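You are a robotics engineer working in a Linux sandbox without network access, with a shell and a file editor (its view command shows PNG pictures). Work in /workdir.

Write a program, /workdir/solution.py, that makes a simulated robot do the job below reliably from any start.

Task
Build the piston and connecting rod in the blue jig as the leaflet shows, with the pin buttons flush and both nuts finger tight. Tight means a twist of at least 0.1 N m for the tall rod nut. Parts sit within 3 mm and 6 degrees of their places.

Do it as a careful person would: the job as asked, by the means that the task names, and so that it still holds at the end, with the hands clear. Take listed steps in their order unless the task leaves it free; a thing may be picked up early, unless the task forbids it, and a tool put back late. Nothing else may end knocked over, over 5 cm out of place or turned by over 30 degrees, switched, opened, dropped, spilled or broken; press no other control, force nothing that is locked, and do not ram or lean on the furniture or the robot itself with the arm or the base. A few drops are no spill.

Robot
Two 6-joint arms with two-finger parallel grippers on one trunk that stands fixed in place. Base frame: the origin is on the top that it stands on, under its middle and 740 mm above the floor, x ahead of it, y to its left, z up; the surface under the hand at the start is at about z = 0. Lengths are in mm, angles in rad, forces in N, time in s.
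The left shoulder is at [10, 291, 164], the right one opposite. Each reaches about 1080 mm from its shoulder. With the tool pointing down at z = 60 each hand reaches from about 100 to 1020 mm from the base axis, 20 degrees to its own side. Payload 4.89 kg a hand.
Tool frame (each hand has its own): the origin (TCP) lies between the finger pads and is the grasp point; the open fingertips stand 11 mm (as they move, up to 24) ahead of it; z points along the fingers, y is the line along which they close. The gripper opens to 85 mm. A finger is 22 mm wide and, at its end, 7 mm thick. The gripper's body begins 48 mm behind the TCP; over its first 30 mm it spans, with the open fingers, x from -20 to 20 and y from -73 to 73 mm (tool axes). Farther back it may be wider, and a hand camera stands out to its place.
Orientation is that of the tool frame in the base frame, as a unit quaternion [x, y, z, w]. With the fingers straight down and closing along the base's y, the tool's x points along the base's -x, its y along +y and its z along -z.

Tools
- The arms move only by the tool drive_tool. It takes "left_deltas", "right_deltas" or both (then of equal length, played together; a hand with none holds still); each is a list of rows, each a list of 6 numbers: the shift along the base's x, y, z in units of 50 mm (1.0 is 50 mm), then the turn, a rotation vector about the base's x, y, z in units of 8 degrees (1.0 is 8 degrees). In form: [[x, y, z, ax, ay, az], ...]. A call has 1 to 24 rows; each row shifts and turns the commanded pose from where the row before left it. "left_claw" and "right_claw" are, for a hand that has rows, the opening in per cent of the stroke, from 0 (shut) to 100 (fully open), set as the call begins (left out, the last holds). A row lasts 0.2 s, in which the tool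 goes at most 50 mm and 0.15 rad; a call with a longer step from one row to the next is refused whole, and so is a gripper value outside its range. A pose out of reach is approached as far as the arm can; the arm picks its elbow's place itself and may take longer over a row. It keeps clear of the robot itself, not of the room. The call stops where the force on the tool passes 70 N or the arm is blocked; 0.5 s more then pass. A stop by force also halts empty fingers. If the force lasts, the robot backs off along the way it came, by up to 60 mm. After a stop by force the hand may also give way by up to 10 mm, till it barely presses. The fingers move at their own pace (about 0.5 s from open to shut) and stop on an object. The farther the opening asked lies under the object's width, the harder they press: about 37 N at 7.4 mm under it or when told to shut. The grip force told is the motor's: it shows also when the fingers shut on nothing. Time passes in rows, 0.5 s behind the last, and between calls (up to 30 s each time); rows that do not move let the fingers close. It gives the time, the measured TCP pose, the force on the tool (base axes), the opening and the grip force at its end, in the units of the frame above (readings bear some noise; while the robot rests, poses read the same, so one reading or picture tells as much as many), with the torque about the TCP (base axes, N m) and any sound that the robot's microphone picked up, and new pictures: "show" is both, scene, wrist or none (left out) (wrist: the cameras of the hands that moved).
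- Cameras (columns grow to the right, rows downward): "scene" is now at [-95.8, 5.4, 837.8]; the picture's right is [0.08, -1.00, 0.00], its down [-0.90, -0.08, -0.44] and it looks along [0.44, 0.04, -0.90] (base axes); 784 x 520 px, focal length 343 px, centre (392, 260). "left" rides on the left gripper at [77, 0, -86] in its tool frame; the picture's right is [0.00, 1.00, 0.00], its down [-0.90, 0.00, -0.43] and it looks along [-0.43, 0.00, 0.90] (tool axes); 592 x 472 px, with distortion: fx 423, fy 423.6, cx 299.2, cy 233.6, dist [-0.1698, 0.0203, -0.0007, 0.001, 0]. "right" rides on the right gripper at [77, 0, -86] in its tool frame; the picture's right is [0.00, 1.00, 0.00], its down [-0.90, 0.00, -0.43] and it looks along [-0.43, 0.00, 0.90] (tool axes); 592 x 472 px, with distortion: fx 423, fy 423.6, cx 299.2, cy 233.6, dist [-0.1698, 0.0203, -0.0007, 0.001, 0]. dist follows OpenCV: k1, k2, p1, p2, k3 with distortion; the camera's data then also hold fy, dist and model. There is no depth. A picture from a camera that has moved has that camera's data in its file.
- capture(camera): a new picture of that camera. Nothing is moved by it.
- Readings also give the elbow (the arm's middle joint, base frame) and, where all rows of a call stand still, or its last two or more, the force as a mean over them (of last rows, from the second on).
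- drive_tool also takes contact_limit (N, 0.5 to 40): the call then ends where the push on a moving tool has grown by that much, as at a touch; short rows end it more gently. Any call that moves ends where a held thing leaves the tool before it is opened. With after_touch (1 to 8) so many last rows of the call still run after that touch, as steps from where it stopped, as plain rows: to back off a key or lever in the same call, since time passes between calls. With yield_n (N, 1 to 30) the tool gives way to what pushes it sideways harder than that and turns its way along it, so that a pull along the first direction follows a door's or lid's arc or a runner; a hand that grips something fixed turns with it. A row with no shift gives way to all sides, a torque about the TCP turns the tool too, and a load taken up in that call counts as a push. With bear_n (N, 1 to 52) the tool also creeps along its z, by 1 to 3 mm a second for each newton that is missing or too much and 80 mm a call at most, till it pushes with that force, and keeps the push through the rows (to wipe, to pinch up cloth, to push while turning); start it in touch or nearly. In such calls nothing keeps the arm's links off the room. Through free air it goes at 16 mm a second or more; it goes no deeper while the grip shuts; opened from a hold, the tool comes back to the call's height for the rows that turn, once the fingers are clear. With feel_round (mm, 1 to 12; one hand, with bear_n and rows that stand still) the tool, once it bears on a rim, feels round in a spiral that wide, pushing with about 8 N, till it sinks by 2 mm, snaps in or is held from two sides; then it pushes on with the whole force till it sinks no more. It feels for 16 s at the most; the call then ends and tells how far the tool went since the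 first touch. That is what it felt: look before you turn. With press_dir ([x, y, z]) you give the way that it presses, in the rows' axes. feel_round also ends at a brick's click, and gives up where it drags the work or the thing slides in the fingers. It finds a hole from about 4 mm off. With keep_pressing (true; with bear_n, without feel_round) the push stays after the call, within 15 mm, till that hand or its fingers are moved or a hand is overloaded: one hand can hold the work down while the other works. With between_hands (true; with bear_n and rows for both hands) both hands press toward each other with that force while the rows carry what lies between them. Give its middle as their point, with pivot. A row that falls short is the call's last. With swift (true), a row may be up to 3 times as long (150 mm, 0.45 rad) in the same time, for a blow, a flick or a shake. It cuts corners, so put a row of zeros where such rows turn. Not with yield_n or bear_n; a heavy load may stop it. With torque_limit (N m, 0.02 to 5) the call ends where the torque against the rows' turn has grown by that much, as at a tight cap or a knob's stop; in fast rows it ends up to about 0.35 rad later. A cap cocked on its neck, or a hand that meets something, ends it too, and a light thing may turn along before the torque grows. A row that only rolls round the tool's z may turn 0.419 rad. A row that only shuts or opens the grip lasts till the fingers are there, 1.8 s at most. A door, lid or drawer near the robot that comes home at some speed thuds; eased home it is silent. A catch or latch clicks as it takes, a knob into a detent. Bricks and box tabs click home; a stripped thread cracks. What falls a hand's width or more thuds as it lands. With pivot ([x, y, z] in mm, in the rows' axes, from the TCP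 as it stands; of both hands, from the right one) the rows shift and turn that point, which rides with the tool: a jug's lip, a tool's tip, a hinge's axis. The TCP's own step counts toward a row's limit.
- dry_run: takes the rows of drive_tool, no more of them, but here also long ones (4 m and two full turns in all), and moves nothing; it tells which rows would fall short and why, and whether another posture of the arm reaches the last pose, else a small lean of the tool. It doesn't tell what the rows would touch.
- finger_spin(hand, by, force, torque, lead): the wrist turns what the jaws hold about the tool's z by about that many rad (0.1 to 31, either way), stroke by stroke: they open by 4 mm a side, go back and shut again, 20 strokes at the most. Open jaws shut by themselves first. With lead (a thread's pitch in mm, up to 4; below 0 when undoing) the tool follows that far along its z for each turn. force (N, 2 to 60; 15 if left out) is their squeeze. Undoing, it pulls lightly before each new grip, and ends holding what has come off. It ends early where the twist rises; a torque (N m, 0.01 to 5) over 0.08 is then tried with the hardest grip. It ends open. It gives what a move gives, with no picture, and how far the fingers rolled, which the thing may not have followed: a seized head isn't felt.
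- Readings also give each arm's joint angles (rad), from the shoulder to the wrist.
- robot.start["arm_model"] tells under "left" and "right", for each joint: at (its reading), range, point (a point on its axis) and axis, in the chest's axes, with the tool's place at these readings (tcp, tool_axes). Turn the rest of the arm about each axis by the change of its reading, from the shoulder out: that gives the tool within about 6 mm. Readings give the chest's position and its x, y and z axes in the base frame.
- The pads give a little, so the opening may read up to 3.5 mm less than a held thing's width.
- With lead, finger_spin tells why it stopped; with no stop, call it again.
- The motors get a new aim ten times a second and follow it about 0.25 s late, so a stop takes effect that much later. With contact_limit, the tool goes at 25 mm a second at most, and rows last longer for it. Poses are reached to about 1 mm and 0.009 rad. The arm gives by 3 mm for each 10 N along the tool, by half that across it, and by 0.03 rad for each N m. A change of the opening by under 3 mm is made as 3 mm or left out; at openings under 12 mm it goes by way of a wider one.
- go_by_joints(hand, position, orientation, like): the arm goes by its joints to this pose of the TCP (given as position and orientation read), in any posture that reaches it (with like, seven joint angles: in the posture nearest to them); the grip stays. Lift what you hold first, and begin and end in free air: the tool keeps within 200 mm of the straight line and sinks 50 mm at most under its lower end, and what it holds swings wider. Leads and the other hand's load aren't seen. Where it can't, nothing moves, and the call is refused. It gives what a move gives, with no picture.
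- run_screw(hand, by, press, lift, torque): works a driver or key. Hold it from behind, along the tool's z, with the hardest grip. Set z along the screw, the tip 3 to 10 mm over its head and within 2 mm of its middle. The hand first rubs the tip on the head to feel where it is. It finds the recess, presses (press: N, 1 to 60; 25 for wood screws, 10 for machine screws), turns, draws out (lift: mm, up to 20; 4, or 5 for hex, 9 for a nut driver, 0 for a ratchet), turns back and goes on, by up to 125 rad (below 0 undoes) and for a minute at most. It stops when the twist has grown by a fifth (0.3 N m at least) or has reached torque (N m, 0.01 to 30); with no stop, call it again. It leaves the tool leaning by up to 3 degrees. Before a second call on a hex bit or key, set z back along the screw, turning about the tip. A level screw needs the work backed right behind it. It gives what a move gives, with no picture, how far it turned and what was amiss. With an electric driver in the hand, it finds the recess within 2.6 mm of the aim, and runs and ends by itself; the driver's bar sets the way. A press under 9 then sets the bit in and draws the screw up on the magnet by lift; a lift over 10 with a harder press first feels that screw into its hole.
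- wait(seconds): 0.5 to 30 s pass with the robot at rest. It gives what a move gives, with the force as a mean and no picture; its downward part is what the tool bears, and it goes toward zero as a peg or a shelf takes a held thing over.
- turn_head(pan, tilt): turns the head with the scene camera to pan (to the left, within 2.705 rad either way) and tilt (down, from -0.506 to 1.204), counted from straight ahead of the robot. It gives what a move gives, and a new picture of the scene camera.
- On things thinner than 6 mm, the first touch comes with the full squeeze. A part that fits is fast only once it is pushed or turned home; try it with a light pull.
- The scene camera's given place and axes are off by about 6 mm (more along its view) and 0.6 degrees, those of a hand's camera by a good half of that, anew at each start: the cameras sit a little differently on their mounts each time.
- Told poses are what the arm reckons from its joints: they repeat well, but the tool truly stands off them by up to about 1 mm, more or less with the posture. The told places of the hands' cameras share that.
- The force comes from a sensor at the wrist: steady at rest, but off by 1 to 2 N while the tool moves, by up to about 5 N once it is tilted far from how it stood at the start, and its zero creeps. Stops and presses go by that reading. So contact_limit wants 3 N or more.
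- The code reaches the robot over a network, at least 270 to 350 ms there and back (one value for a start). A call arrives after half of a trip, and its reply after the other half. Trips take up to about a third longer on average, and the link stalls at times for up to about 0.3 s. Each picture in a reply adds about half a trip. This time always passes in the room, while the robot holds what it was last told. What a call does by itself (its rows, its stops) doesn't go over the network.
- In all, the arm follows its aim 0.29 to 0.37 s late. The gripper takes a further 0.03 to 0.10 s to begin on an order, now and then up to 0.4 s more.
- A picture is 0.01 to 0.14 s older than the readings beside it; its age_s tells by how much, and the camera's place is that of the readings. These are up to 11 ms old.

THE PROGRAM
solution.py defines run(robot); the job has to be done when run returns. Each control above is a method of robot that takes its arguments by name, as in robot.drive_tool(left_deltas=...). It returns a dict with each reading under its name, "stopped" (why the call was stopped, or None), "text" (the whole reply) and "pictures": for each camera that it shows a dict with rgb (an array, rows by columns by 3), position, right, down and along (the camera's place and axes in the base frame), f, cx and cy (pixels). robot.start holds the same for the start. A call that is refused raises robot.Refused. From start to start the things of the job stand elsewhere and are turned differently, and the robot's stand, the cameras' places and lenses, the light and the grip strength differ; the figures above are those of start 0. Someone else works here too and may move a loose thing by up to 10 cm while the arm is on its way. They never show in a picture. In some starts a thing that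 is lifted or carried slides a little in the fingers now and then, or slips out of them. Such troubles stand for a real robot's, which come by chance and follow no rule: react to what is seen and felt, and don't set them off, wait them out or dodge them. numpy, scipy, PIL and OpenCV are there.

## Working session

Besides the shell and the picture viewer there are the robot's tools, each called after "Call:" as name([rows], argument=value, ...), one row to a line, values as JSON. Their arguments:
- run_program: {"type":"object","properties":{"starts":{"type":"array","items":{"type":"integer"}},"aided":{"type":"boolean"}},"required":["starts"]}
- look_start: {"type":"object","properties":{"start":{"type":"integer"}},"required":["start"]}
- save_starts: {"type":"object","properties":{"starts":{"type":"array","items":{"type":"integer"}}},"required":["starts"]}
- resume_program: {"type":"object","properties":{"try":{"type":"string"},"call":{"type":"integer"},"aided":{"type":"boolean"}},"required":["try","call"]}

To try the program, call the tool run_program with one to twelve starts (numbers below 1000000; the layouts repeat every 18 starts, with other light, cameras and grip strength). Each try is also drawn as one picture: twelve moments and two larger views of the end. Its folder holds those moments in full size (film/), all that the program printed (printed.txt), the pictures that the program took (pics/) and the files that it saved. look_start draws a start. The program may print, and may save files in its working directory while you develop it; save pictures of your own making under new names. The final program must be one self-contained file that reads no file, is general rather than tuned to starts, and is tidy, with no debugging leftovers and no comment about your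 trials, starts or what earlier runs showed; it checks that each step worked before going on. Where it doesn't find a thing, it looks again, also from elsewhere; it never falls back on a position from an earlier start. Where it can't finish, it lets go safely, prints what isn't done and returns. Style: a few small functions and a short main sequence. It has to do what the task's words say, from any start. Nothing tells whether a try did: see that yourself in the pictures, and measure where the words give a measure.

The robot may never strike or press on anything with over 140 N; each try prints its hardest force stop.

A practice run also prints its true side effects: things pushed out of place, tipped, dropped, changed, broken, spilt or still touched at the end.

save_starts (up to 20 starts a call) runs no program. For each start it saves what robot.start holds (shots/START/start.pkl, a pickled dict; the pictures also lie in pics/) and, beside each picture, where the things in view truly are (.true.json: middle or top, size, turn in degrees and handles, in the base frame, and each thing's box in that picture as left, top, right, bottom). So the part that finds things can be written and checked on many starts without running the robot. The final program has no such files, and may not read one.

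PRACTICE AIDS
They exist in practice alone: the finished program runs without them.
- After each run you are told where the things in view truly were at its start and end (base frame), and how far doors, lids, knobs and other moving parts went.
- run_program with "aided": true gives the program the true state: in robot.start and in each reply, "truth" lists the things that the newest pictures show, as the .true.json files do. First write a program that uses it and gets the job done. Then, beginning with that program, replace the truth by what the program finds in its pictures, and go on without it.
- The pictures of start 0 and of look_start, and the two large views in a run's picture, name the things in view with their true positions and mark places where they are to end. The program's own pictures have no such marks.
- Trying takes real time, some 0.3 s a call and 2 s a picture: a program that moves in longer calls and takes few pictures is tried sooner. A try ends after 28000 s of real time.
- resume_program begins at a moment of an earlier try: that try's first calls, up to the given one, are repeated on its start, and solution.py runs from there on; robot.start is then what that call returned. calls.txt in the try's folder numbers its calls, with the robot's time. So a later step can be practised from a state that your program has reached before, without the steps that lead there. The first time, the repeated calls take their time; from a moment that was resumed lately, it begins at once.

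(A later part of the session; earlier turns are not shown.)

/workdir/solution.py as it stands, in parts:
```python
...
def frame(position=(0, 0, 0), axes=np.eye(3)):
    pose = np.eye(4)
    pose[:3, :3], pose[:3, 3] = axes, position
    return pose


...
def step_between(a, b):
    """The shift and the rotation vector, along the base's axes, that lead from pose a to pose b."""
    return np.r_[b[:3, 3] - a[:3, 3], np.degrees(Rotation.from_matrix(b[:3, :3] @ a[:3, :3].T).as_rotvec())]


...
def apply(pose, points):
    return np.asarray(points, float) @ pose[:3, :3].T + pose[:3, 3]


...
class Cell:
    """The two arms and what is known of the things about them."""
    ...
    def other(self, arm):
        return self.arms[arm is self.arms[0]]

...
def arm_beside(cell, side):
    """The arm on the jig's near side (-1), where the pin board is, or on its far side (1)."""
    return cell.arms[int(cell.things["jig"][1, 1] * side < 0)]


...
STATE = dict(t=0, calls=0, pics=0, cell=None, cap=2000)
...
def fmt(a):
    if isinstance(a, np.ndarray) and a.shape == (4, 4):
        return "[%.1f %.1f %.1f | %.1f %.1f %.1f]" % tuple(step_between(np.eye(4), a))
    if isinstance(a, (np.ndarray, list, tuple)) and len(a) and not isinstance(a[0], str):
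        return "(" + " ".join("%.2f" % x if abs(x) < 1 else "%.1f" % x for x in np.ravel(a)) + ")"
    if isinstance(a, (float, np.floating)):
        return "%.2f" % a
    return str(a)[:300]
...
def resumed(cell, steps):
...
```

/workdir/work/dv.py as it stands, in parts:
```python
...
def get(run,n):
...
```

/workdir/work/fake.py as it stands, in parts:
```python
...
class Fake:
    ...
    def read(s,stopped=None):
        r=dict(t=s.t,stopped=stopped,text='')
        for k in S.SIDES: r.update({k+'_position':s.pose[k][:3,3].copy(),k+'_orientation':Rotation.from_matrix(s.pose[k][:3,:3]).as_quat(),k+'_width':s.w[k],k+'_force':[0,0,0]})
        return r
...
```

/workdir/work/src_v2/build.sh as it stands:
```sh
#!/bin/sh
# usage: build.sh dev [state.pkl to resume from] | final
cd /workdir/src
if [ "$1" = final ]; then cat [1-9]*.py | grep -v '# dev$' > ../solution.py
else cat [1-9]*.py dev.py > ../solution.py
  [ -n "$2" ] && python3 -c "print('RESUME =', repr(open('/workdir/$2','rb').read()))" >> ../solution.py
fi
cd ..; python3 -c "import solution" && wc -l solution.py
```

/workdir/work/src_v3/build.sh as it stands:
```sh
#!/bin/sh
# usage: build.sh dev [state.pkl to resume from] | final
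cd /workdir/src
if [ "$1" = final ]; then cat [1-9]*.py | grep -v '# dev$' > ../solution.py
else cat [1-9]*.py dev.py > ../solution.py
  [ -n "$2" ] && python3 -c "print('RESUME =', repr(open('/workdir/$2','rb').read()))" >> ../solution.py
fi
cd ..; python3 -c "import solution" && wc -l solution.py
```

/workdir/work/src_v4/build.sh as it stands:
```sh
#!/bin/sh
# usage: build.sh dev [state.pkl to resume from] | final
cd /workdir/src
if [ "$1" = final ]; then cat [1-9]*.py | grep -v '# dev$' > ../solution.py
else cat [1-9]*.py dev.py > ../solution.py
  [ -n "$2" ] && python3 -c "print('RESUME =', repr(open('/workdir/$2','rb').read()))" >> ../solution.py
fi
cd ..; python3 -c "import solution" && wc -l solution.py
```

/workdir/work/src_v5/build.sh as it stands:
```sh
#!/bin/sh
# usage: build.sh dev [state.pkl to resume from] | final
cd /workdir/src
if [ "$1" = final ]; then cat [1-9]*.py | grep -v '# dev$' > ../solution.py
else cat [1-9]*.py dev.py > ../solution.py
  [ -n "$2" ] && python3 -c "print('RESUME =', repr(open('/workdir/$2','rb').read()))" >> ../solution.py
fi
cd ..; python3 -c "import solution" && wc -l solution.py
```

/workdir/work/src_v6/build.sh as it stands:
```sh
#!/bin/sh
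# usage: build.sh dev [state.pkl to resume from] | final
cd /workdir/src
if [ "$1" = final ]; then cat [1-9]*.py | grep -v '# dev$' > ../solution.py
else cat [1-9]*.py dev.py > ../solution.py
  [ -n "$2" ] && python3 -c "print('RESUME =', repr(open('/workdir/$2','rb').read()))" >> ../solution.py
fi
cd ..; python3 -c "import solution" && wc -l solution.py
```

Call:
run_program(starts=[54,55,56,57,58,59,61,62,64,67,70,71], aided=true)

```text
start 54: the program ran to its end; ended at 799 s after 375 calls; force stops 0; side effects: none; picture: runs/027_start54/film.png
truly, at the start (base frame, mm): new piston middle [457.0, 56.0, 24.0], turned 179.0 degrees; connecting rod middle [302.0, 165.0, 80.0], turned -77.0 degrees; gudgeon pin middle [264.0, 305.0, 38.0], turned -56.0 degrees; bearing shell middle [368.0, -220.0, 32.0], turned -90.0 degrees; crankpin gauge middle [367.0, -160.0, 44.0], turned -90.0 degrees; bearing shell middle [368.0, -275.0, 24.0], turned -90.0 degrees; rod cap middle [179.0, -273.0, 18.0], turned -70.0 degrees; tall rod nut middle [442.0, -282.0, 8.0], turned 23.0 degrees; leaflet middle [642.0, 20.0, 133.0], turned -90.0 degrees; rod rack middle [302.0, 165.0, 51.0], turned -77.0 degrees
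truly, at the end (base frame, mm): new piston middle [272.0, -19.0, 60.0], turned 90.0 degrees; connecting rod middle [272.0, -20.0, 117.0], turned -90.0 degrees; pin button middle [272.0, -3.0, 62.0], turned 3.0 degrees; bearing shell middle [368.0, -220.0, 32.0], turned -89.0 degrees; crankpin gauge middle [367.0, -160.0, 44.0], turned -89.0 degrees; bearing shell middle [368.0, -275.0, 24.0], turned -89.0 degrees; rod cap middle [179.0, -273.0, 18.0], turned -70.0 degrees; tall rod nut middle [442.0, -282.0, 8.0], turned 23.0 degrees
Stopped, as the second button cannot be taken. Not done: pin buttons, lower shell, gauge, upper shell, cap, first nut, pressing the shaken buttons back, second nut, pressing the buttons flush.

start 55: the program ran to its end; ended at 854 s after 351 calls; force stops 0; side effects: none; picture: runs/027_start55/film.png
truly, at the start (base frame, mm): new piston middle [286.0, -147.0, 24.0], turned 133.0 degrees; connecting rod middle [21.0, -158.0, 80.0], turned 87.0 degrees; gudgeon pin middle [205.0, -339.0, 38.0], turned 75.0 degrees; bearing shell middle [197.0, 229.0, 32.0], turned 61.0 degrees; crankpin gauge middle [168.0, 176.0, 44.0], turned 61.0 degrees; bearing shell middle [223.0, 277.0, 24.0], turned 61.0 degrees; rod cap middle [312.0, 190.0, 30.0], turned 161.0 degrees; tall rod nut middle [300.0, 3.0, 8.0], turned -30.0 degrees
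truly, at the end (base frame, mm): new piston middle [178.0, -29.0, 60.0], turned 90.0 degrees; connecting rod middle [178.0, -30.0, 117.0], turned 90.0 degrees; gudgeon pin middle [178.0, -30.0, 63.0], turned -90.0 degrees; pin button middle [387.0, 4.0, 38.0], turned -154.0 degrees; bearing shell middle [197.0, 229.0, 32.0], turned 61.0 degrees; crankpin gauge middle [168.0, 176.0, 44.0], turned 61.0 degrees; bearing shell middle [223.0, 277.0, 24.0], turned 61.0 degrees; rod cap middle [312.0, 190.0, 30.0], turned 161.0 degrees; tall rod nut middle [95.0, -12.0, 7.0], turned 84.0 degrees; tall rod nut middle [300.0, 3.0, 8.0], turned -30.0 degrees
Stopped, as the first button was not found. Not done: pin buttons, lower shell, gauge, upper shell, cap, first nut, pressing the shaken buttons back, second nut, pressing the buttons flush.

start 56: the program ran to its end; ended at 1122 s after 479 calls; force stops 0; side effects: none; picture: runs/027_start56/film.png
truly, at the start (base frame, mm): new piston middle [304.0, -27.0, 24.0], turned -26.0 degrees; connecting rod middle [163.0, -109.0, 80.0], turned 79.0 degrees; gudgeon pin middle [290.0, -243.0, 38.0], turned 95.0 degrees; bearing shell middle [207.0, 325.0, 32.0], turned 77.0 degrees; crankpin gauge middle [194.0, 266.0, 44.0], turned 77.0 degrees; bearing shell middle [219.0, 378.0, 24.0], turned 77.0 degrees; rod cap middle [180.0, 187.0, 18.0], turned 173.0 degrees; tall rod nut middle [46.0, 80.0, 8.0], turned 29.0 degrees; tall rod nut middle [260.0, 266.0, 20.0], turned 40.0 degrees; blue tappet holder middle [225.0, 832.0, 8.0], turned 90.0 degrees
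truly, at the end (base frame, mm): new piston middle [178.0, 70.0, 60.0], turned -89.0 degrees; connecting rod middle [178.0, 70.0, 117.0], turned 89.0 degrees; pin button middle [177.0, 90.0, 63.0], turned -179.0 degrees; bearing shell middle [179.0, 70.0, 162.0], turned 89.0 degrees; rod cap middle [177.0, 70.0, 169.0], turned 89.0 degrees; tall rod nut middle [149.0, 70.0, 178.0], turned 103.0 degrees; tall rod nut middle [206.0, 70.0, 178.0], turned -16.0 degrees

start 57: the program ran to its end; ended at 1374 s after 614 calls; force stops 0; side effects: none; picture: runs/027_start57/film.png
truly, at the start (base frame, mm): new piston middle [142.0, -119.0, 24.0], turned 124.0 degrees; connecting rod middle [263.0, 80.0, 80.0], turned -61.0 degrees; gudgeon pin middle [167.0, 249.0, 38.0], turned -72.0 degrees; pin button middle [252.0, -241.0, 38.0], turned 86.0 degrees; bearing shell middle [347.0, -320.0, 32.0], turned -94.0 degrees; crankpin gauge middle [351.0, -260.0, 44.0], turned -94.0 degrees; bearing shell middle [344.0, -375.0, 24.0], turned -94.0 degrees; rod cap middle [418.0, -158.0, 18.0], turned 48.0 degrees; tall rod nut middle [417.0, -410.0, 8.0], turned -5.0 degrees; leaflet middle [648.0, -185.0, 133.0], turned -85.0 degrees; bearing board middle [303.0, -312.0, 24.0], turned -94.0 degrees; rod rack middle [263.0, 80.0, 51.0], turned -61.0 degrees
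truly, at the end (base frame, mm): new piston middle [272.0, -69.0, 60.0], turned 91.0 degrees; connecting rod middle [272.0, -70.0, 117.0], turned -90.0 degrees; pin button middle [272.0, -49.0, 63.0], turned -179.0 degrees; crankpin gauge middle [108.0, -254.0, 13.0], turned -70.0 degrees; bearing shell middle [273.0, -69.0, 162.0], turned -90.0 degrees; rod cap middle [272.0, -69.0, 169.0], turned 90.0 degrees; tall rod nut middle [301.0, -70.0, 178.0], turned -18.0 degrees; tall rod nut middle [244.0, -70.0, 178.0], turned -139.0 degrees

start 58: the program ran to its end; ended at 1425 s after 681 calls; force stops 0; side effects: none; picture: runs/027_start58/film.png
truly, at the start (base frame, mm): new piston middle [383.0, -116.0, 24.0], turned -15.0 degrees; connecting rod middle [321.0, 81.0, 80.0], turned -118.0 degrees; gudgeon pin middle [253.0, 270.0, 38.0], turned -82.0 degrees; bearing shell middle [386.0, -299.0, 32.0], turned -77.0 degrees; crankpin gauge middle [372.0, -240.0, 44.0], turned -77.0 degrees; bearing shell middle [399.0, -352.0, 24.0], turned -77.0 degrees; rod cap middle [225.0, -123.0, 28.0], turned -124.0 degrees; tall rod nut middle [200.0, -199.0, 8.0], turned -103.0 degrees; tall rod nut middle [302.0, -123.0, 18.0], turned 97.0 degrees; leaflet middle [564.0, 27.0, 133.0], turned -90.0 degrees; rod rack middle [321.0, 81.0, 51.0], turned -118.0 degrees; bearing board middle [341.0, -304.0, 24.0], turned -77.0 degrees
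truly, at the end (base frame, mm): new piston middle [272.0, -71.0, 60.0], turned -90.0 degrees; connecting rod middle [272.0, -70.0, 117.0], turned -90.0 degrees; pin button middle [274.0, 32.0, 6.0], turned -4.0 degrees; bearing shell middle [272.0, -70.0, 162.0], turned -90.0 degrees; rod cap middle [272.0, -70.0, 169.0], turned -90.0 degrees; tall rod nut middle [200.0, -199.0, 8.0], turned -103.0 degrees; tall rod nut middle [260.0, -205.0, 7.0], turned -144.0 degrees
Stopped, as the first nut is not where it was. Not done: first nut, pressing the shaken buttons back, second nut, pressing the buttons flush.

start 59: the program ran to its end; ended at 1513 s after 706 calls; force stops 0; side effects: none; picture: runs/027_start59/film.png
truly, at the start (base frame, mm): new piston middle [54.0, 191.0, 24.0], turned -127.0 degrees; connecting rod middle [165.0, 136.0, 80.0], turned -84.0 degrees; gudgeon pin middle [191.0, 311.0, 38.0], turned -63.0 degrees; bearing shell middle [283.0, -280.0, 32.0], turned -85.0 degrees; crankpin gauge middle [277.0, -220.0, 44.0], turned -85.0 degrees; bearing shell middle [288.0, -335.0, 24.0], turned -85.0 degrees; rod cap middle [369.0, -367.0, 10.0], turned 58.0 degrees; tall rod nut middle [114.0, -99.0, 8.0], turned -126.0 degrees; tall rod nut middle [63.0, -286.0, 8.0], turned 90.0 degrees; leaflet middle [498.0, -55.0, 133.0], turned -105.0 degrees; rod rack middle [165.0, 136.0, 51.0], turned -84.0 degrees; bearing board middle [238.0, -279.0, 24.0], turned -85.0 degrees
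truly, at the end (base frame, mm): new piston middle [172.0, -19.0, 60.0], turned -90.0 degrees; connecting rod middle [172.0, -20.0, 117.0], turned -90.0 degrees; pin button middle [171.0, 32.0, 16.0], turned -153.0 degrees; bearing shell middle [171.0, -20.0, 139.0], turned -90.0 degrees; crankpin gauge middle [172.0, -24.0, 150.0], turned -90.0 degrees; bearing shell middle [173.0, -20.0, 162.0], turned -91.0 degrees; rod cap middle [172.0, -20.0, 169.0], turned 89.0 degrees; tall rod nut middle [122.0, -135.0, 7.0], turned -45.0 degrees; tall rod nut middle [63.0, -286.0, 8.0], turned 90.0 degrees
Stopped, as the fingers missed the first nut. Not done: first nut, pressing the shaken buttons back, second nut, pressing the buttons flush.

start 61: the program ran to its end; ended at 352 s after 166 calls; force stops 0; side effects: pr button0 is still touched; picture: runs/027_start61/film.png
truly, at the start (base frame, mm): new piston middle [406.0, -26.0, 24.0], turned -57.0 degrees; connecting rod middle [360.0, 136.0, 80.0], turned -69.0 degrees; gudgeon pin middle [197.0, 313.0, 38.0], turned -64.0 degrees; bearing shell middle [416.0, -270.0, 32.0], turned -93.0 degrees; crankpin gauge middle [420.0, -210.0, 44.0], turned -93.0 degrees; bearing shell middle [413.0, -324.0, 24.0], turned -93.0 degrees; rod cap middle [334.0, -132.0, 24.0], turned -153.0 degrees; tall rod nut middle [165.0, -33.0, 8.0], turned -109.0 degrees; leaflet middle [623.0, 23.0, 133.0], turned -97.0 degrees; rod rack middle [360.0, 136.0, 51.0], turned -69.0 degrees; bearing board middle [371.0, -262.0, 24.0], turned -93.0 degrees
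truly, at the end (base frame, mm): new piston middle [272.0, -19.0, 60.0], turned -91.0 degrees; connecting rod middle [272.0, -20.0, 117.0], turned -90.0 degrees; pin button middle [209.0, 130.0, 31.0], turned 140.0 degrees; bearing shell middle [416.0, -270.0, 32.0], turned -93.0 degrees; crankpin gauge middle [420.0, -210.0, 44.0], turned -93.0 degrees; bearing shell middle [413.0, -324.0, 24.0], turned -93.0 degrees; rod cap middle [334.0, -132.0, 24.0], turned -153.0 degrees; tall rod nut middle [165.0, -33.0, 8.0], turned -109.0 degrees; pin board middle [206.0, 106.0, 29.0], turned -140.0 degrees; rod rack middle [360.0, 136.0, 51.0], turned -69.0 degrees; leaflet middle [623.0, 23.0, 133.0], turned -97.0 degrees; bearing board middle [371.0, -262.0, 24.0], turned -93.0 degrees
Stopped, as there is nowhere to put the first button. Not done: pin buttons, lower shell, gauge, upper shell, cap, first nut, pressing the shaken buttons back, second nut, pressing the buttons flush.
The hands could not be taken clear.

start 62: the program ran to its end; ended at 276 s after 118 calls; force stops 0; side effects: none; picture: runs/027_start62/film.png
truly, at the start (base frame, mm): new piston middle [408.0, 103.0, 24.0], turned 49.0 degrees; connecting rod middle [176.0, 213.0, 80.0], turned -112.0 degrees; gudgeon pin middle [354.0, 254.0, 38.0], turned -96.0 degrees; pin button middle [411.0, 241.0, 38.0], turned 84.0 degrees; bearing shell middle [212.0, -197.0, 32.0], turned -81.0 degrees; crankpin gauge middle [203.0, -137.0, 44.0], turned -81.0 degrees; bearing shell middle [221.0, -251.0, 24.0], turned -81.0 degrees; rod cap middle [144.0, -53.0, 18.0], turned 73.0 degrees; tall rod nut middle [146.0, -139.0, 20.0], turned -32.0 degrees; tall rod nut middle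 [379.0, -169.0, 8.0], turned 49.0 degrees; leaflet middle [589.0, 89.0, 133.0], turned -93.0 degrees; pin board middle [382.0, 252.0, 24.0], turned -96.0 degrees; rod rack middle [176.0, 213.0, 51.0], turned -112.0 degrees
truly, at the end (base frame, mm): new piston middle [408.0, 103.0, 24.0], turned 49.0 degrees; connecting rod middle [176.0, 213.0, 80.0], turned -112.0 degrees; gudgeon pin middle [354.0, 254.0, 38.0], turned -96.0 degrees; pin button middle [102.0, -140.0, 38.0], turned 99.0 degrees; bearing shell middle [212.0, -197.0, 32.0], turned -81.0 degrees; crankpin gauge middle [203.0, -137.0, 44.0], turned -81.0 degrees; bearing shell middle [221.0, -251.0, 24.0], turned -81.0 degrees; rod cap middle [144.0, -53.0, 18.0], turned 73.0 degrees; tall rod nut middle [146.0, -139.0, 20.0], turned -32.0 degrees; tall rod nut middle [379.0, -169.0, 8.0], turned 49.0 degrees; rod rack middle [176.0, 213.0, 51.0], turned -112.0 degrees; pin board middle [382.0, 252.0, 24.0], turned -96.0 degrees; leaflet middle [589.0, 89.0, 133.0], turned -93.0 degrees; bearing board middle [167.0, -199.0, 24.0], turned -81.0 degrees
Stopped, as the right camera does not agree with the jig. Not done: finding the things, piston, rod, pin, pin buttons, lower shell, gauge, upper shell, cap, first nut, pressing the shaken buttons back, second nut, pressing the buttons flush.
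The hands could not be taken clear.

start 64: the program ran to its end; ended at 1092 s after 481 calls; force stops 0; side effects: none; picture: runs/027_start64/film.png
truly, at the start (base frame, mm): new piston middle [127.0, 129.0, 24.0], turned 13.0 degrees; connecting rod middle [305.0, 126.0, 80.0], turned -106.0 degrees; gudgeon pin middle [206.0, 251.0, 38.0], turned -93.0 degrees; bearing shell middle [373.0, -257.0, 32.0], turned -91.0 degrees; crankpin gauge middle [374.0, -197.0, 44.0], turned -91.0 degrees; bearing shell middle [372.0, -312.0, 24.0], turned -91.0 degrees; rod cap middle [289.0, -111.0, 18.0], turned 57.0 degrees; tall rod nut middle [198.0, -208.0, 8.0], turned -109.0 degrees; tall rod nut middle [281.0, -393.0, 8.0], turned -171.0 degrees; leaflet middle [575.0, 96.0, 133.0], turned -103.0 degrees; rod rack middle [305.0, 126.0, 51.0], turned -106.0 degrees
truly, at the end (base frame, mm): new piston middle [271.0, -20.0, 60.0], turned 90.0 degrees; connecting rod middle [272.0, -20.0, 117.0], turned -90.0 degrees; pin button middle [296.0, -92.0, 6.0], turned -142.0 degrees; bearing shell middle [373.0, -257.0, 32.0], turned -91.0 degrees; crankpin gauge middle [374.0, -197.0, 44.0], turned -91.0 degrees; bearing shell middle [372.0, -312.0, 24.0], turned -91.0 degrees; rod cap middle [289.0, -111.0, 18.0], turned 58.0 degrees; tall rod nut middle [198.0, -208.0, 8.0], turned -109.0 degrees; tall rod nut middle [281.0, -393.0, 8.0], turned -171.0 degrees
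Stopped, as the second button cannot be taken. Not done: pin buttons, lower shell, gauge, upper shell, cap, first nut, pressing the shaken buttons back, second nut, pressing the buttons flush.

start 67: the program ran to its end; ended at 680 s after 297 calls; force stops 0; side effects: none; picture: runs/027_start67/film.png
truly, at the start (base frame, mm): new piston middle [408.0, 177.0, 24.0], turned 22.0 degrees; connecting rod middle [256.0, 237.0, 80.0], turned -96.0 degrees; gudgeon pin middle [276.0, 383.0, 38.0], turned -85.0 degrees; bearing shell middle [316.0, -159.0, 32.0], turned -93.0 degrees; crankpin gauge middle [320.0, -100.0, 44.0], turned -93.0 degrees; bearing shell middle [314.0, -214.0, 24.0], turned -93.0 degrees; rod cap middle [257.0, -287.0, 18.0], turned 82.0 degrees; tall rod nut middle [183.0, 154.0, 8.0], turned 3.0 degrees; tall rod nut middle [297.0, 153.0, 8.0], turned 95.0 degrees; leaflet middle [607.0, 33.0, 133.0], turned -77.0 degrees; bearing board middle [272.0, -152.0, 24.0], turned -93.0 degrees; rod rack middle [256.0, 237.0, 51.0], turned -96.0 degrees
truly, at the end (base frame, mm): new piston middle [272.0, 80.0, 60.0], turned 90.0 degrees; connecting rod middle [272.0, 80.0, 117.0], turned -90.0 degrees; pin button middle [270.0, 188.0, 6.0], turned -144.0 degrees; bearing shell middle [316.0, -159.0, 32.0], turned -93.0 degrees; crankpin gauge middle [320.0, -100.0, 44.0], turned -93.0 degrees; bearing shell middle [314.0, -214.0, 24.0], turned -93.0 degrees; rod cap middle [257.0, -287.0, 18.0], turned 82.0 degrees; tall rod nut middle [183.0, 154.0, 8.0], turned 3.0 degrees; tall rod nut middle [298.0, 152.0, 8.0], turned 92.0 degrees
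Stopped, as the first button cannot be taken. Not done: pin buttons, lower shell, gauge, upper shell, cap, first nut, pressing the shaken buttons back, second nut, pressing the buttons flush.

start 70: the program ran to its end; ended at 1114 s after 575 calls; force stops 0; side effects: none; picture: runs/027_start70/film.png
truly, at the start (base frame, mm): new piston middle [476.0, -17.0, 24.0], turned -153.0 degrees; connecting rod middle [335.0, 154.0, 80.0], turned -118.0 degrees; gudgeon pin middle [259.0, 323.0, 38.0], turned -80.0 degrees; bearing shell middle [382.0, -218.0, 32.0], turned -82.0 degrees; crankpin gauge middle [374.0, -159.0, 44.0], turned -82.0 degrees; bearing shell middle [390.0, -273.0, 24.0], turned -82.0 degrees; tall rod nut middle [317.0, -363.0, 8.0], turned -91.0 degrees; tall rod nut middle [210.0, -52.0, 18.0], turned 83.0 degrees; leaflet middle [653.0, -38.0, 133.0], turned -91.0 degrees; rod rack middle [335.0, 154.0, 51.0], turned -118.0 degrees; bearing board middle [337.0, -219.0, 24.0], turned -82.0 degrees
truly, at the end (base frame, mm): new piston middle [272.0, -19.0, 60.0], turned -90.0 degrees; connecting rod middle [272.0, -20.0, 117.0], turned -90.0 degrees; bearing shell middle [272.0, -20.0, 162.0], turned -90.0 degrees; rod cap middle [202.0, 226.0, 10.0], turned -168.0 degrees; tall rod nut middle [317.0, -363.0, 8.0], turned -91.0 degrees; tall rod nut middle [210.0, -52.0, 18.0], turned 83.0 degrees; rod rack middle [335.0, 154.0, 51.0], turned -118.0 degrees; pin board middle [287.0, 327.0, 24.0], turned -80.0 degrees; bearing board middle [336.0, -220.0, 24.0], turned -81.0 degrees
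Stopped, as there is nowhere to put the cap. Not done: cap, first nut, pressing the shaken buttons back, second nut, pressing the buttons flush.
The hands could not be taken clear.

start 71: the program ran to its end; ended at 1440 s after 644 calls; force stops 0; side effects: none; picture: runs/027_start71/film.png
truly, at the start (base frame, mm): new piston middle [435.0, -16.0, 24.0], turned -131.0 degrees; connecting rod middle [359.0, 140.0, 80.0], turned -97.0 degrees; gudgeon pin middle [179.0, 306.0, 38.0], turned -110.0 degrees; bearing shell middle [381.0, -241.0, 32.0], turned -80.0 degrees; crankpin gauge middle [370.0, -182.0, 44.0], turned -80.0 degrees; bearing shell middle [391.0, -295.0, 24.0], turned -80.0 degrees; rod cap middle [475.0, -317.0, 18.0], turned 62.0 degrees; tall rod nut middle [312.0, -168.0, 20.0], turned 70.0 degrees; leaflet middle [640.0, 12.0, 133.0], turned -98.0 degrees; rod rack middle [359.0, 140.0, 51.0], turned -97.0 degrees; bearing board middle [336.0, -244.0, 24.0], turned -80.0 degrees
truly, at the end (base frame, mm): new piston middle [272.0, -19.0, 60.0], turned -90.0 degrees; connecting rod middle [272.0, -20.0, 117.0], turned -89.0 degrees; bearing shell middle [271.0, -19.0, 162.0], turned -89.0 degrees; rod cap middle [272.0, -20.0, 169.0], turned 90.0 degrees; tall rod nut middle [243.0, -20.0, 178.0], turned 40.0 degrees; tall rod nut middle [209.0, 130.0, 8.0], turned 59.0 degrees
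Stopped, as the left arm did not get there (stopped in row 1 (left hand): the held thing left the tool; the commanded pose is now the measured o). Not done: second nut, pressing the buttons flush.
```

```bash
cd /workdir; for r in 54 55 56 57 58 59 61 62 64 67 70 71; do echo "== $r"; grep -E "SETBACK|UNFINISHED|DROPPED|does not go|STOP|draw out|thread|SOUND" runs/027_start$r/log.txt | cut -c1-135 | awk '{k=$2 $3 $4 $5 $6 $7; if (k!=p) print; p=k}' | head -14; done
```

```text
== 54
 333.3 draw out [-0.3 -0.2 0.3 | 0.0 0.0 0.2] (-0.60 0.40 -0.50)
 351.2 thread (-0.90 0.50 -0.70) (-0.80 -2.5 -0.40) BORE pis -0.5 pin 0.5 but -24.5
 387.0 SETBACK the first button is not in its place
 461.9 thread (-0.60 0.40 0.10) (-1.0 -2.1 0.00) BORE pis -0.5 pin -0.5 but -23.5
 526.6 draw out [0.1 -0.1 0.2 | 0.0 -0.0 0.0] (0.00 0.00 1.2)
 541.7 thread (0.10 -1.4 -0.80) (-0.20 8.6 2.5) BORE pis 1.5 pin 3.5 but -15.5 but 25.5
 581.6 SETBACK the second button is not in its place
 602.5 SETBACK the second button cannot be taken
 790.0 UNFINISHED the second button cannot be taken
== 55
 341.5 SETBACK the first button cannot be taken
 446.2 STOP left [396.9 -21.6 51.2 | 88.9 154.0 -2.3] stopped in row 13 (left hand): the held thing left the tool; the commanded pose i
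 446.2 SETBACK the left arm did not get there (stopped in row 13 (left hand): the held thing left the tool; the commanded pose is now t
 842.3 UNFINISHED the first button was not found
== 56
 339.5 draw out [0.5 -0.2 0.3 | -0.0 0.0 0.4] (-0.20 0.90 -1.2)
 357.4 thread (-0.70 0.70 -2.3) (-0.60 3.0 0.20) BORE pis -1.4 pin -1.4 but -24.4
 418.9 draw out [0.5 -0.0 0.2 | 0.0 -0.0 -0.1] (-0.40 -0.70 0.00)
 433.5 thread (0.30 -0.20 0.10) (-0.40 -1.1 0.00) BORE pis 0.6 pin 2.6 but -16.4 but 22.6
 506.9 SOUND ['thud']
 508.5 DROPPED lower shell [223.5 318.0 260.2 | -175.0 32.7 23.3]
 508.5 SETBACK dropped on purpose
== 57
 379.0 draw out [-0.4 -0.6 0.2 | 0.0 0.0 0.4] (-0.30 0.10 0.10)
 449.5 thread (0.70 0.00 0.60) (0.30 -2.3 0.40) BORE pis -0.6 pin -1.6 but -23.6
 508.2 draw out [0.3 0.5 0.1 | -0.0 -0.0 -0.2] (-2.1 0.40 1.2)
 523.7 thread (-0.60 0.10 0.20) (1.2 2.7 1.7) BORE pis 1.4 pin 3.4 but -15.6 but 25.4
 559.4 SETBACK the second button is not in its place
 640.2 thread (0.00 0.30 0.40) (0.30 2.2 1.5) BORE pis 1.4 pin 3.4 but -15.6 but 24.4
 731.1 SOUND ['thud']
 732.4 DROPPED gauge [313.5 -132.1 260.0 | 1.8 180.0 0.2]
 732.4 SETBACK dropped on purpose
 835.1 STOP right [417.0 -157.8 191.6 | 164.4 73.0 0.0] stopped in row 5 (right hand): the held thing left the tool; the commanded pose
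 835.1 SETBACK the right arm did not get there (stopped in row 5 (right hand): the held thing left the tool; the commanded pose is now 
 934.1 STOP right [286.4 -167.5 258.1 | 114.5 -107.5 30.4] stopped in row 11 (right hand): the held thing left the tool; the commanded 
 934.1 SOUND ['thud']
 934.1 SETBACK the right arm did not get there (stopped in row 11 (right hand): the held thing left the tool; the commanded pose is now
== 58
 321.7 draw out [1.5 -15.7 0.5 | 0.0 0.0 2.0] (0.30 -0.70 1.4)
 325.1 draw out [-1.0 -17.6 -0.0 | 0.0 0.0 0.6] (-0.30 -2.1 3.2)
 328.7 SETBACK the first button sticks in its post
 459.7 draw out [0.0 -4.0 -0.1 | 0.0 0.0 1.4] (-0.40 -0.20 1.0)
 478.4 thread (-1.2 0.00 0.80) (1.8 -0.90 0.00) BORE pis -2.2 pin -1.2 but -30.2
 519.7 SETBACK the first button is not in its place
 670.9 thread (-0.50 -0.10 0.50) (0.90 -1.3 0.20) BORE pis -2.2 pin -1.2 but -24.2
 735.8 draw out [-0.0 0.1 0.3 | 0.0 -0.0 0.1] (0.60 -0.10 0.90)
 750.6 thread (0.80 -0.20 1.2) (-0.80 2.7 1.8) BORE pis -0.2 pin 2.8 but -16.2 but 23.8
 965.6 SOUND ['thud, thud']
 967.0 DROPPED first nut [273.4 -111.4 258.0 | -74.0 150.8 8.6]
 967.0 SETBACK dropped on purpose
1029.9 SETBACK the fingers missed the first nut
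1067.0 SETBACK the first nut is not where it was
== 59
 364.7 draw out [1.2 0.1 -0.1 | 0.0 0.0 -0.5] (-0.60 0.30 -0.90)
 430.0 thread (0.30 1.2 -0.50) (0.00 -2.9 -0.10) BORE pis -2.3 pin -3.3 but -26.3
 496.7 draw out [-0.2 0.4 -0.1 | -0.0 -0.0 -0.1] (0.60 0.70 -0.90)
 513.8 thread (0.20 0.10 -1.6) (-0.80 10.2 1.0) BORE pis -0.3 pin 1.7 but -17.3 but 22.7
 549.8 SETBACK the second button is not in its place
 632.7 thread (0.00 -0.50 0.20) (-0.20 1.1 -1.9) BORE pis -1.3 pin 2.7 but -16.3 but 21.7
 971.1 SOUND ['thud']
 972.5 DROPPED first nut [125.2 -71.0 259.9 | 90.2 -155.7 0.2]
 972.5 SETBACK dropped on purpose
1016.1 SETBACK the fingers missed the first nut
1505.5 UNFINISHED the fingers missed the first nut
== 61
 343.2 draw out [-0.9 -5.4 0.9 | 0.0 -0.0 1.7] (-0.50 -0.30 0.80)
 351.0 SETBACK the first button has slid too far in the fingers
 351.0 SETBACK there is nowhere to put the first button
 351.0 UNFINISHED there is nowhere to put the first button
 351.0 SETBACK there is nowhere to put the first button
== 62
   4.5 SETBACK the right arm has no way out
  85.5 SETBACK the right camera does not agree with the jig
 221.6 UNFINISHED the right camera does not agree with the jig
 248.1 SETBACK the right arm has no way out
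== 64
 328.2 draw out [0.0 -0.3 0.2 | 0.0 0.0 0.4] (-0.80 -0.70 -0.10)
 344.0 thread (-0.50 1.0 -1.0) (0.50 -4.1 1.3) BORE pis -1.5 pin -0.5 but -24.5
 410.6 draw out [0.1 -0.0 0.3 | 0.0 -0.0 -0.0] (0.40 -1.3 0.20)
 425.3 thread (1.0 0.10 -2.1) (-1.2 1.3 -0.70) BORE pis 0.5 pin 2.5 but -16.5 but 25.5
 463.6 SETBACK the second button is not in its place
 485.3 SETBACK the second button cannot be taken
 984.1 SETBACK the right arm has no way out
1081.4 SETBACK the second button cannot be taken
1081.4 UNFINISHED the second button cannot be taken
== 67
 320.4 draw out [0.1 0.1 0.0 | 0.0 0.0 -0.1] (-0.50 -0.60 -0.40)
 336.4 thread (-0.20 0.10 -0.90) (-0.10 -2.9 -0.20) BORE pis -0.9 pin -0.9 but -24.9
 370.9 SETBACK the first button is not in its place
 413.8 SETBACK the first button cannot be taken
 672.0 UNFINISHED the first button cannot be taken
== 70
 308.5 draw out [0.1 -0.7 0.7 | 0.0 0.0 0.2] (0.90 -0.90 0.20)
 326.7 thread (0.30 -0.50 -0.30) (-1.2 -2.4 0.90) BORE pis -1.5 pin -0.5 but -26.5
 360.4 SETBACK the first button is not in its place
 434.6 thread (1.2 0.10 0.00) (-1.0 -0.90 1.2) BORE pis -1.5 pin -1.5 but -25.5
 497.4 draw out [-0.3 0.1 0.1 | 0.0 -0.0 -0.0] (-0.30 0.20 0.40)
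 511.7 thread (-0.30 0.40 -0.10) (1.9 1.8 -0.40) BORE pis 0.5 pin 1.5 but -16.5 but 22.5
 651.3 SETBACK the upper shell slipped out of the fingers
 739.3 STOP right [280.2 -96.1 259.7 | 121.0 100.8 -32.6] stopped in row 9 (right hand): the held thing left the tool; the commanded po
 739.3 SOUND ['thud']
 739.3 SETBACK the right arm did not get there (stopped in row 9 (right hand): the held thing left the tool; the commanded pose is now 
 783.1 STOP right [155.1 140.5 222.5 | -83.2 -144.0 -11.1] stopped in row 13 (right hand): the held thing left the tool; the commanded 
 783.1 SOUND ['thud']
 783.1 SETBACK the right arm did not get there (stopped in row 13 (right hand): the held thing left the tool; the commanded pose is now
1113.5 STOP left [153.9 154.6 109.8 | 90.2 -155.5 -1.1] stopped in row 2 (left hand): the held thing left the tool; the commanded pose 
== 71
 300.4 draw out [0.2 -6.1 0.4 | 0.0 -0.0 3.0] (-0.90 0.10 -1.0)
 303.9 draw out [-0.2 -0.4 -0.3 | 0.0 0.0 -0.0] (-0.60 0.00 -1.0)
 319.9 thread (-1.1 0.80 0.30) (-0.10 -2.7 0.50) BORE pis -2.1 pin -2.1 but -26.1
 385.9 draw out [-0.2 0.2 0.5 | -0.0 -0.0 -0.1] (0.10 0.20 0.30)
 400.8 thread (-1.0 -0.30 0.50) (-0.70 2.4 -0.30) BORE pis -0.1 pin 1.9 but -17.1 but 22.9
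 807.3 SETBACK the second nut is not where it was
 861.4 SOUND ['thud']
 862.7 DROPPED second nut [319.3 -267.5 259.4 | -5.0 -166.4 7.5]
 862.7 SETBACK dropped on purpose
 961.6 SETBACK the fingers missed the second nut
1263.2 STOP left [420.8 -29.5 40.9 | -63.8 -113.8 -32.1] stopped in row 1 (left hand): the held thing left the tool; the commanded pose
1263.2 SETBACK the left arm did not get there (stopped in row 1 (left hand): the held thing left the tool; the commanded pose is now th
1434.0 UNFINISHED the left arm did not get there (stopped in row 1 (left hand): the held thing left the tool; the commanded pose is now
```

```bash
cd /workdir; cat > work/btn.py <<'EOF'
import sys,re,glob
for run in sys.argv[1:]:
    log=open(run+'/log.txt').read().split('\n'); mv=[x for x in open(run+'/moves.txt').read().split('\n') if x]
    for i,l in enumerate(log):
        if ' thread ' in l:
            t=float(l.split()[0]); feeds=[]; j=i-1
            while ' feed ' in log[j]: feeds.append(log[j]); j-=1
            name=feeds[0].split()[2]
            take=[x for x in log[:i] if ' take ' in x][-1]; true=[x for x in log[:i] if 'TRUE-belief' in x][-1:]
            k=[n for n,x in enumerate(mv) if abs(float(x.split()[0])-t)<0.05][0]
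            b=lambda x: x.split('BORE')[-1].strip().replace('pis ','P').replace('pin ','p').replace('but ','b')
            lost=any('is not in its place' in x for x in log[i:i+16])
            print(run[-2:],name[:3],'LOST' if lost else 'ok  ','n%d'%len(feeds),'short',feeds[0].split(')')[1].split()[0],'|',' > '.join(b(mv[n]) for n in (k-2,k-1,k,k+1,k+2,k+3)),'|',re.search(r'\((.*?)\) tilt (\d+)',true[0]).groups(),take.split()[-2:])
EOF
python3 work/btn.py runs/027_*
```

```text
54 fir LOST n1 short -1.32 | P-0.5 p0.5 b-23.5 > P-0.5 p0.5 b-24.5 > P-0.5 p0.5 b-24.5 > P-0.5 p0.5 b-24.5 > P-0.5 p0.5 > P-0.5 p0.5 | ('-1.1 1.6 0.27', '89') ['(32.1', '7.5)']
54 fir ok   n1 short -1.78 | P0.5 p0.5 b-21.5 > P-0.5 p-0.5 b-22.5 > P-0.5 p-0.5 b-23.5 > P-0.5 p-0.5 b-23.5 > P-0.5 p-0.5 b-24.5 > P-0.5 p-0.5 b-24.5 | ('-0.16 -0.11 0.19', '89') ['(8.5', '7.5)']
54 sec LOST n1 short -0.85 | P-0.5 p2.5 b-16.5 b23.5 > P0.5 p2.5 b-16.5 b23.5 > P1.5 p3.5 b-15.5 b25.5 > P1.5 p3.5 b-15.5 b25.5 > P1.5 p3.5 b-15.5 > P1.5 p3.5 b-15.5 | ('-0.74 -1.4 -1.3', '88') ['(11.5', '7.5)']
56 fir ok   n1 short -1.05 | P-0.4 p-0.4 b-24.4 > P-0.4 p-1.4 b-24.4 > P-1.4 p-1.4 b-24.4 > P-1.4 p-1.4 b-25.4 > P-1.4 p-1.4 b-27.4 > P-1.4 p-1.4 b-27.4 | ('-0.73 -1.3 -1.8', '89') ['(32.1', '7.5)']
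56 sec ok   n1 short -1.05 | P-0.4 p1.6 b-16.4 b21.6 > P-0.4 p1.6 b-16.4 b21.6 > P0.6 p2.6 b-16.4 b22.6 > P0.6 p2.6 b-16.4 b22.6 > P0.6 p2.6 b-16.4 b24.6 > P0.6 p2.6 b-16.4 b24.6 | ('-0.81 -0.58 -1.1', '86') ['(11.5', '7.5)']
57 fir ok   n1 short -0.69 | P-0.6 p-1.6 b-22.6 > P-0.6 p-1.6 b-23.6 > P-0.6 p-1.6 b-23.6 > P-0.6 p-1.6 b-23.6 > P-0.6 p-1.6 b-24.6 > P-0.6 p-1.6 b-24.6 | ('-0.23 -0.42 -0.01', '90') ['(8.5', '7.5)']
57 sec LOST n1 short -0.58 | P0.4 p2.4 b-16.6 b23.4 > P0.4 p3.4 b-15.6 b25.4 > P1.4 p3.4 b-15.6 b25.4 > P1.4 p3.4 b-15.6 b25.4 > P1.4 p3.4 b-15.6 > P1.4 p3.4 b-15.6 | ('0.49 -2.0 -1.2', '88') ['(32.1', '7.5)']
57 sec ok   n1 short -0.19 | P0.4 p2.4 b-16.6 b23.4 > P0.4 p2.4 b-16.6 b24.4 > P1.4 p3.4 b-15.6 b24.4 > P1.4 p3.4 b-15.6 b24.4 > P1.4 p3.4 b-15.6 b25.4 > P1.4 p3.4 b-15.6 b25.4 | ('0.36 -1.1 -0.79', '89') ['(11.3', '7.5)']
58 fir LOST n2 short 2.35 | P-2.2 p0.8 b-28.2 > P-2.2 p0.8 b-29.2 > P-2.2 p-1.2 b-30.2 > P-2.2 p-1.2 b-30.2 > P-2.2 p-1.2 > P-2.2 p-1.2 | ('-0.19 3.6 0.43', '92') ['(11.5', '7.5)']
58 fir ok   n2 short -1.51 | P-1.2 p-0.2 b-23.2 > P-1.2 p-1.2 b-24.2 > P-2.2 p-1.2 b-24.2 > P-2.2 p-1.2 b-24.2 > P-2.2 p-1.2 b-26.2 > P-2.2 p-1.2 b-26.2 | ('0.35 2.0 0.26', '90') ['(8.5', '7.5)']
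58 sec ok   n1 short -0.48 | P-1.2 p1.8 b-17.2 b22.8 > P-0.2 p2.8 b-16.2 b23.8 > P-0.2 p2.8 b-16.2 b23.8 > P-0.2 p2.8 b-16.2 b23.8 > P-0.2 p2.8 b-16.2 b24.8 > P-0.2 p2.8 b-16.2 b24.8 | ('0.26 -0.17 -1.2', '88') ['(11.5', '7.5)']
59 fir ok   n1 short -0.12 | P-2.3 p-3.3 b-25.3 > P-2.3 p-3.3 b-26.3 > P-2.3 p-3.3 b-26.3 > P-2.3 p-3.3 b-26.3 > P-2.3 p-3.3 b-28.3 > P-2.3 p-3.3 b-28.3 | ('0.31 2.3 -0.51', '90') ['(8.4', '7.5)']
59 sec LOST n1 short -0.61 | P-2.3 p0.7 b-18.3 b21.7 > P-1.3 p0.7 b-18.3 b22.7 > P-0.3 p1.7 b-17.3 b22.7 > P-0.3 p1.7 b-17.3 b22.7 > P-0.3 p1.7 b-17.3 > P-0.3 p1.7 b-17.3 | ('0.81 -0.01 -0.81', '88') ['(32.1', '7.5)']
59 sec ok   n1 short -0.21 | P-1.3 p1.7 b-17.3 b20.7 > P-1.3 p1.7 b-16.3 b21.7 > P-1.3 p2.7 b-16.3 b21.7 > P-1.3 p2.7 b-16.3 b21.7 > P-1.3 p2.7 b-16.3 b21.7 > P-1.3 p2.7 b-16.3 b21.7 | ('0.74 1.2 -0.62', '90') ['(8.5', '7.5)']
64 fir ok   n1 short -1.41 | P-0.5 p0.5 b-23.5 > P-1.5 p-0.5 b-24.5 > P-1.5 p-0.5 b-24.5 > P-1.5 p-0.5 b-24.5 > P-1.5 p-0.5 b-26.5 > P-1.5 p-0.5 b-26.5 | ('1.0 1.8 -0.38', '88') ['(11.5', '7.5)']
64 sec LOST n1 short 1.11 | P-0.5 p1.5 b-16.5 b23.5 > P-0.5 p2.5 b-16.5 b25.5 > P0.5 p2.5 b-16.5 b25.5 > P0.5 p2.5 b-16.5 b25.5 > P0.5 p2.5 b-16.5 > P0.5 p2.5 b-16.5 | ('1.6 -0.91 -2.0', '87') ['(11.5', '7.5)']
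67 fir LOST n1 short -0.76 | P0.1 p1.1 b-23.9 > P-0.9 p0.1 b-24.9 > P-0.9 p-0.9 b-24.9 > P-0.9 p-0.9 b-24.9 > P-0.9 p-0.9 > P-0.9 p-0.9 | ('1.2 1.9 -0.94', '89') ['(11.5', '7.5)']
70 fir LOST n1 short -0.27 | P-1.5 p-0.5 b-25.5 > P-1.5 p-0.5 b-26.5 > P-1.5 p-0.5 b-26.5 > P-1.5 p-0.5 b-26.5 > P-1.5 p-1.5 > P-1.5 p-1.5 | ('0.19 2.9 -0.59', '89') ['(11.5', '7.5)']
70 fir ok   n1 short -0.45 | P-1.5 p-0.5 b-24.5 > P-1.5 p-0.5 b-25.5 > P-1.5 p-1.5 b-25.5 > P-1.5 p-0.5 b-25.5 > P-1.5 p-0.5 b-25.5 > P-1.5 p-0.5 b-25.5 | ('0.57 1.1 -0.94', '89') ['(8.5', '7.5)']
70 sec ok   n1 short -0.72 | P-1.5 p0.5 b-18.5 b21.5 > P-0.5 p1.5 b-17.5 b22.5 > P0.5 p1.5 b-16.5 b22.5 > P-0.5 p1.5 b-16.5 b22.5 > P-0.5 p1.5 b-16.5 b24.5 > P-0.5 p1.5 b-16.5 b24.5 | ('0.34 -0.28 -1.5', '87') ['(11.5', '7.5)']
71 fir ok   n1 short -0.29 | P-2.1 p-1.1 b-25.1 > P-2.1 p-1.1 b-26.1 > P-2.1 p-2.1 b-26.1 > P-2.1 p-1.1 b-26.1 > P-2.1 p-1.1 b-26.1 > P-2.1 p-1.1 b-26.1 | ('-0.40 2.1 -0.82', '90') ['(32.1', '7.5)']
71 sec ok   n1 short -1.06 | P-2.1 p-0.1 b-18.1 b21.9 > P-1.1 p0.9 b-18.1 b22.9 > P-0.1 p1.9 b-17.1 b22.9 > P-1.1 p1.9 b-17.1 b22.9 > P-1.1 p1.9 b-17.1 b23.9 > P-1.1 p1.9 b-17.1 b23.9 | ('-0.75 -0.05 -1.5', '88') ['(11.5', '7.5)']
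```

```bash
cd /workdir; grep -n "" runs/027_start67/calls.txt | sed -n '1,3p' | cut -c1-200; awk '{print}' runs/027_start67/calls.txt | grep -E " 3(2[89]|3[0-9]|4[01])\.[0-9]" | cut -c1-200; awk '$1>326 && $1<345' runs/027_start67/moves.txt | cut -c1-250; ls runs/027_start67; sed -n 1,30p runs/025_start30/printed.txt
```

```text
1:1 3.3 s drive_tool
2:2 3.7 s dry_run
3:3 4.9 s drive_tool
145 329.1 s drive_tool
146 333.5 s drive_tool
147 334.7 s drive_tool
148 336.4 s drive_tool
149 337.6 s drive_tool
150 339.1 s drive_tool
151 341.9 s drive_tool
 326.9 left n11 [271.2 148.2 82.3 | 123.5 123.3 -8.0] miss (-0.05 0.08 0.41 0.04 -0.01 -0.19) F (-0.40 -0.50 0.60) w 14.0   BORE pis -0.9 pin -1.9 but -50.9
 329.1 left n1 [270.2 147.0 83.0 | 124.0 124.0 -7.0] miss (-0.16 -0.36 -0.14 -0.22 0.08 -0.09) F (0.00 -0.40 -0.40) w 14.0   BORE pis -0.9 pin -1.9 but -49.9
 333.5 left n18 [270.6 120.6 82.3 | 124.1 124.5 -6.3] miss (0.17 7.2 -0.84 0.35 0.01 0.08) F (-0.10 1.8 -0.80) w 14.0 {'contact_limit': 7} stopped in row 17 (left hand): the force on the tool changed BORE pis 0.1 pin 1.1 but -23.9
 334.7 left n1 [270.7 121.8 82.9 | 124.2 124.4 -6.3] miss (0.10 0.20 0.60 0.00 -0.00 -0.08) F (-0.20 0.10 -0.90) w 14.0   BORE pis -0.9 pin 0.1 but -24.9
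 336.4 right n3 [286.3 40.1 76.5 | -115.3 115.3 22.4] miss (-0.39 -3.7 0.20 -0.08 -0.08 -0.02) F (-0.10 -2.9 -0.20) w 22.3 {'contact_limit': 9} stopped in row 3 (right hand): the force on the tool changed BORE pis -0.9 pin -0.9 but -24.9
 337.6 right n1 [286.4 39.0 76.2 | -115.0 115.4 22.6] miss (0.10 -0.10 -0.30 0.16 0.03 -0.16) F (0.30 -1.5 0.00) w 22.3   BORE pis -0.9 pin -0.9 but -24.9
 339.1 left n1 [270.6 122.2 82.5 | 124.0 124.4 -6.5] miss (-0.05 0.50 -0.10 -0.16 0.00 0.04) F (-0.60 -0.10 -0.10) w 22.3   BORE pis -0.9 pin -0.9
 341.9 left n9 [270.5 126.0 123.1 | 124.0 124.4 -6.5] miss (-0.14 0.23 0.71 -0.08 0.00 0.02) F (0.20 -0.40 -0.50) w 22.3 {'contact_limit': 25}  BORE pis -0.9 pin -0.9
 343.9 left n2 [270.6 125.4 200.1 | 123.9 124.3 -6.3] miss (-0.04 -0.37 0.11 -0.08 -0.16 0.03) F (-0.50 0.00 -1.2) w 22.3   BORE pis -0.9 pin -0.9
calls.txt
film
film.png
log.txt
moves.txt
pics
printed.txt
solution.py
state09.pkl
state10.pkl
state11.pkl
state12.pkl
state13.pkl
views
start (0.00 0.00 0.00) (-0.30 -2.6 0.10) ton(0 -0 60 t0) pin(0 1 63 t6) ton(0 -25 63 t87)
(0, 0, 12) (-0.50 0.50 -0.20) (0.10 -3.3 0.30) ton(-1 1 60 t0) pin(-1 2 63 t2) ton(0 -24 63 t87)
      T (0.23 0.07 0.17) other (0.10 0.90 -0.10) 13.9 stopped in row 7 (left hand): 
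(0, 0, 17) (-0.30 0.60 -0.00) (0.30 -4.5 -0.10) ton(-1 1 60 t0) pin(-1 2 63 t3) ton(0 -24 63 t87)
      T (0.18 0.08 0.16) other (0.50 0.60 -0.30) 13.9 stopped in row 8 (left hand): 
(0, 0, 22) (0.30 0.60 -0.00) (-1.8 -4.1 1.0) ton(0 -0 60 t0) pin(0 2 63 t2) ton(0 -24 63 t87)
      T (0.17 0.02 0.17) other (0.40 0.60 -0.30) 13.9 stopped in row 8 (left hand): 
(1, 0, 17) (0.60 0.60 0.10) (-0.10 -3.9 0.00) ton(-1 1 60 t0) pin(-1 3 63 t2) ton(1 -24 63 t87)
      T (0.16 0.08 0.15) other (0.40 0.90 -0.10) 13.9 stopped in row 8 (left hand): 
(-1, 0, 17) (-0.90 1.0 -0.40) (0.30 -5.0 0.40) ton(-1 1 60 t0) pin(-1 2 63 t3) ton(-1 -24 63 t87)
      T (0.28 0.01 0.17) other (0.10 0.80 -0.00) 13.9 stopped in row 8 (left hand): 
(-2, 0, 17) (-1.8 1.0 0.50) (-0.20 -4.2 0.30) ton(-1 1 60 t1) pin(-1 3 63 t1) ton(-2 -23 64 t87)
      T (0.19 0.03 0.16) other (0.20 0.60 -0.20) 13.9 stopped in row 8 (left hand): 
(0, 1, 17) (-0.10 0.80 0.20) (0.40 -4.2 -0.10) ton(-1 1 60 t1) pin(-1 3 63 t4) ton(0 -24 63 t87)
      T (0.15 0.07 0.14) other (0.10 0.60 -0.00) 13.9 stopped in row 9 (left hand): 
(0, -1, 17) (-0.20 0.80 -0.50) (-0.10 -3.8 -0.10) ton(-1 1 60 t0) pin(-1 -0 63 t8) ton(0 -24 63 t87)
      T (0.13 0.01 0.13) other (-0.10 0.60 -0.40) 13.9 stopped in row 8 (left hand): 
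(0, 2, 17) (0.10 1.00 1.4) (-0.00 -4.1 -1.3) ton(-1 1 60 t1) pin(-1 2 63 t7) ton(0 -23 65 t87)
      T (0.19 0.03 0.15) other (0.10 0.60 -0.40) 13.9 stopped in row 9 (left hand): 
```

```bash
cd /workdir; cat > work/exp15.py <<'EOF'

def truths(cell, reply):
    J = inv(cell.things["jig"]); out = []
    for t in reply.get("truth") or []:
        if t["name"] in ("new piston", "gudgeon pin", "pin button") and "centre" in t:
            c = apply(J, t["centre"])
            if abs(c[0]) < 150 and abs(c[1]) < 150:
                out.append("%s(%.0f %.0f %.0f t%s y%d)" % (t["name"][-3:], *c, t["tilt"], t["yaw"]))
    return " ".join(out)

def run(robot):
    cell = Cell(robot); resumed(cell, [0] * 13); STATE["cap"] = 1e9
    for a in cell.arms:
        a.aim, a.opening = a.pose, a.width
    arm = arm_beside(cell, -1); other = cell.other(arm); J = cell.things["jig"][:3, :3]
    ref = arm.pose; arm.opening = 0
    def at(dx, dy, dz):
        return frame(J @ (dx, dy, dz)) @ ref
    def say(tag):
        r = robot.capture(camera=arm.side)
        print(tag, fmt(J.T @ step_between(ref, arm.pose)[:3]), "F", fmt(J.T @ arm.reading[arm.side + "_force"]), "w", arm.width, truths(cell, r))
    say("start")
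    exec(VARIANT)
EOF
cat > work/mk.sh <<'EOF'
#!/bin/sh
# mk.sh state.pkl exp.py 'variant code'
cd /workdir; src/build.sh dev $1 >/dev/null; python3 -c "import sys; print('VARIANT =', repr(sys.argv[1]))" "$3" >> solution.py; cat $2 >> solution.py
EOF
chmod +x work/mk.sh; work/mk.sh runs/027_start67/state09.pkl work/exp15.py '
arm.glide([at(0,34,0)],2,contact_limit=7); say("fed")
arm.glide([frame(J@(0,-1,0))@arm.aim]); say("back")
arm.set_jaws(12); say("12")
arm.set_jaws(17); say("17")
arm.set_jaws(22); say("22")
'; python3 work/dv.py 027_start67 24,25,26 -s 1 -c 3; grep -n "pic 2[3-7]" runs/027_start67/log.txt
```

```text
53: 237.8 pic 23 left
56: 254.6 pic 24 left TRUE-belief (0.39 -0.93 0.09) tilt 1 yaw 89.00
65: 311.5 pic 25 left
68: 320.4 pic 26 left TRUE-belief (0.52 2.1 -1.1) tilt 93 yaw 49.00
70: 326.9 pic 27 left TRUE-belief (1.2 1.9 -0.94) tilt 89 yaw -15.00
```

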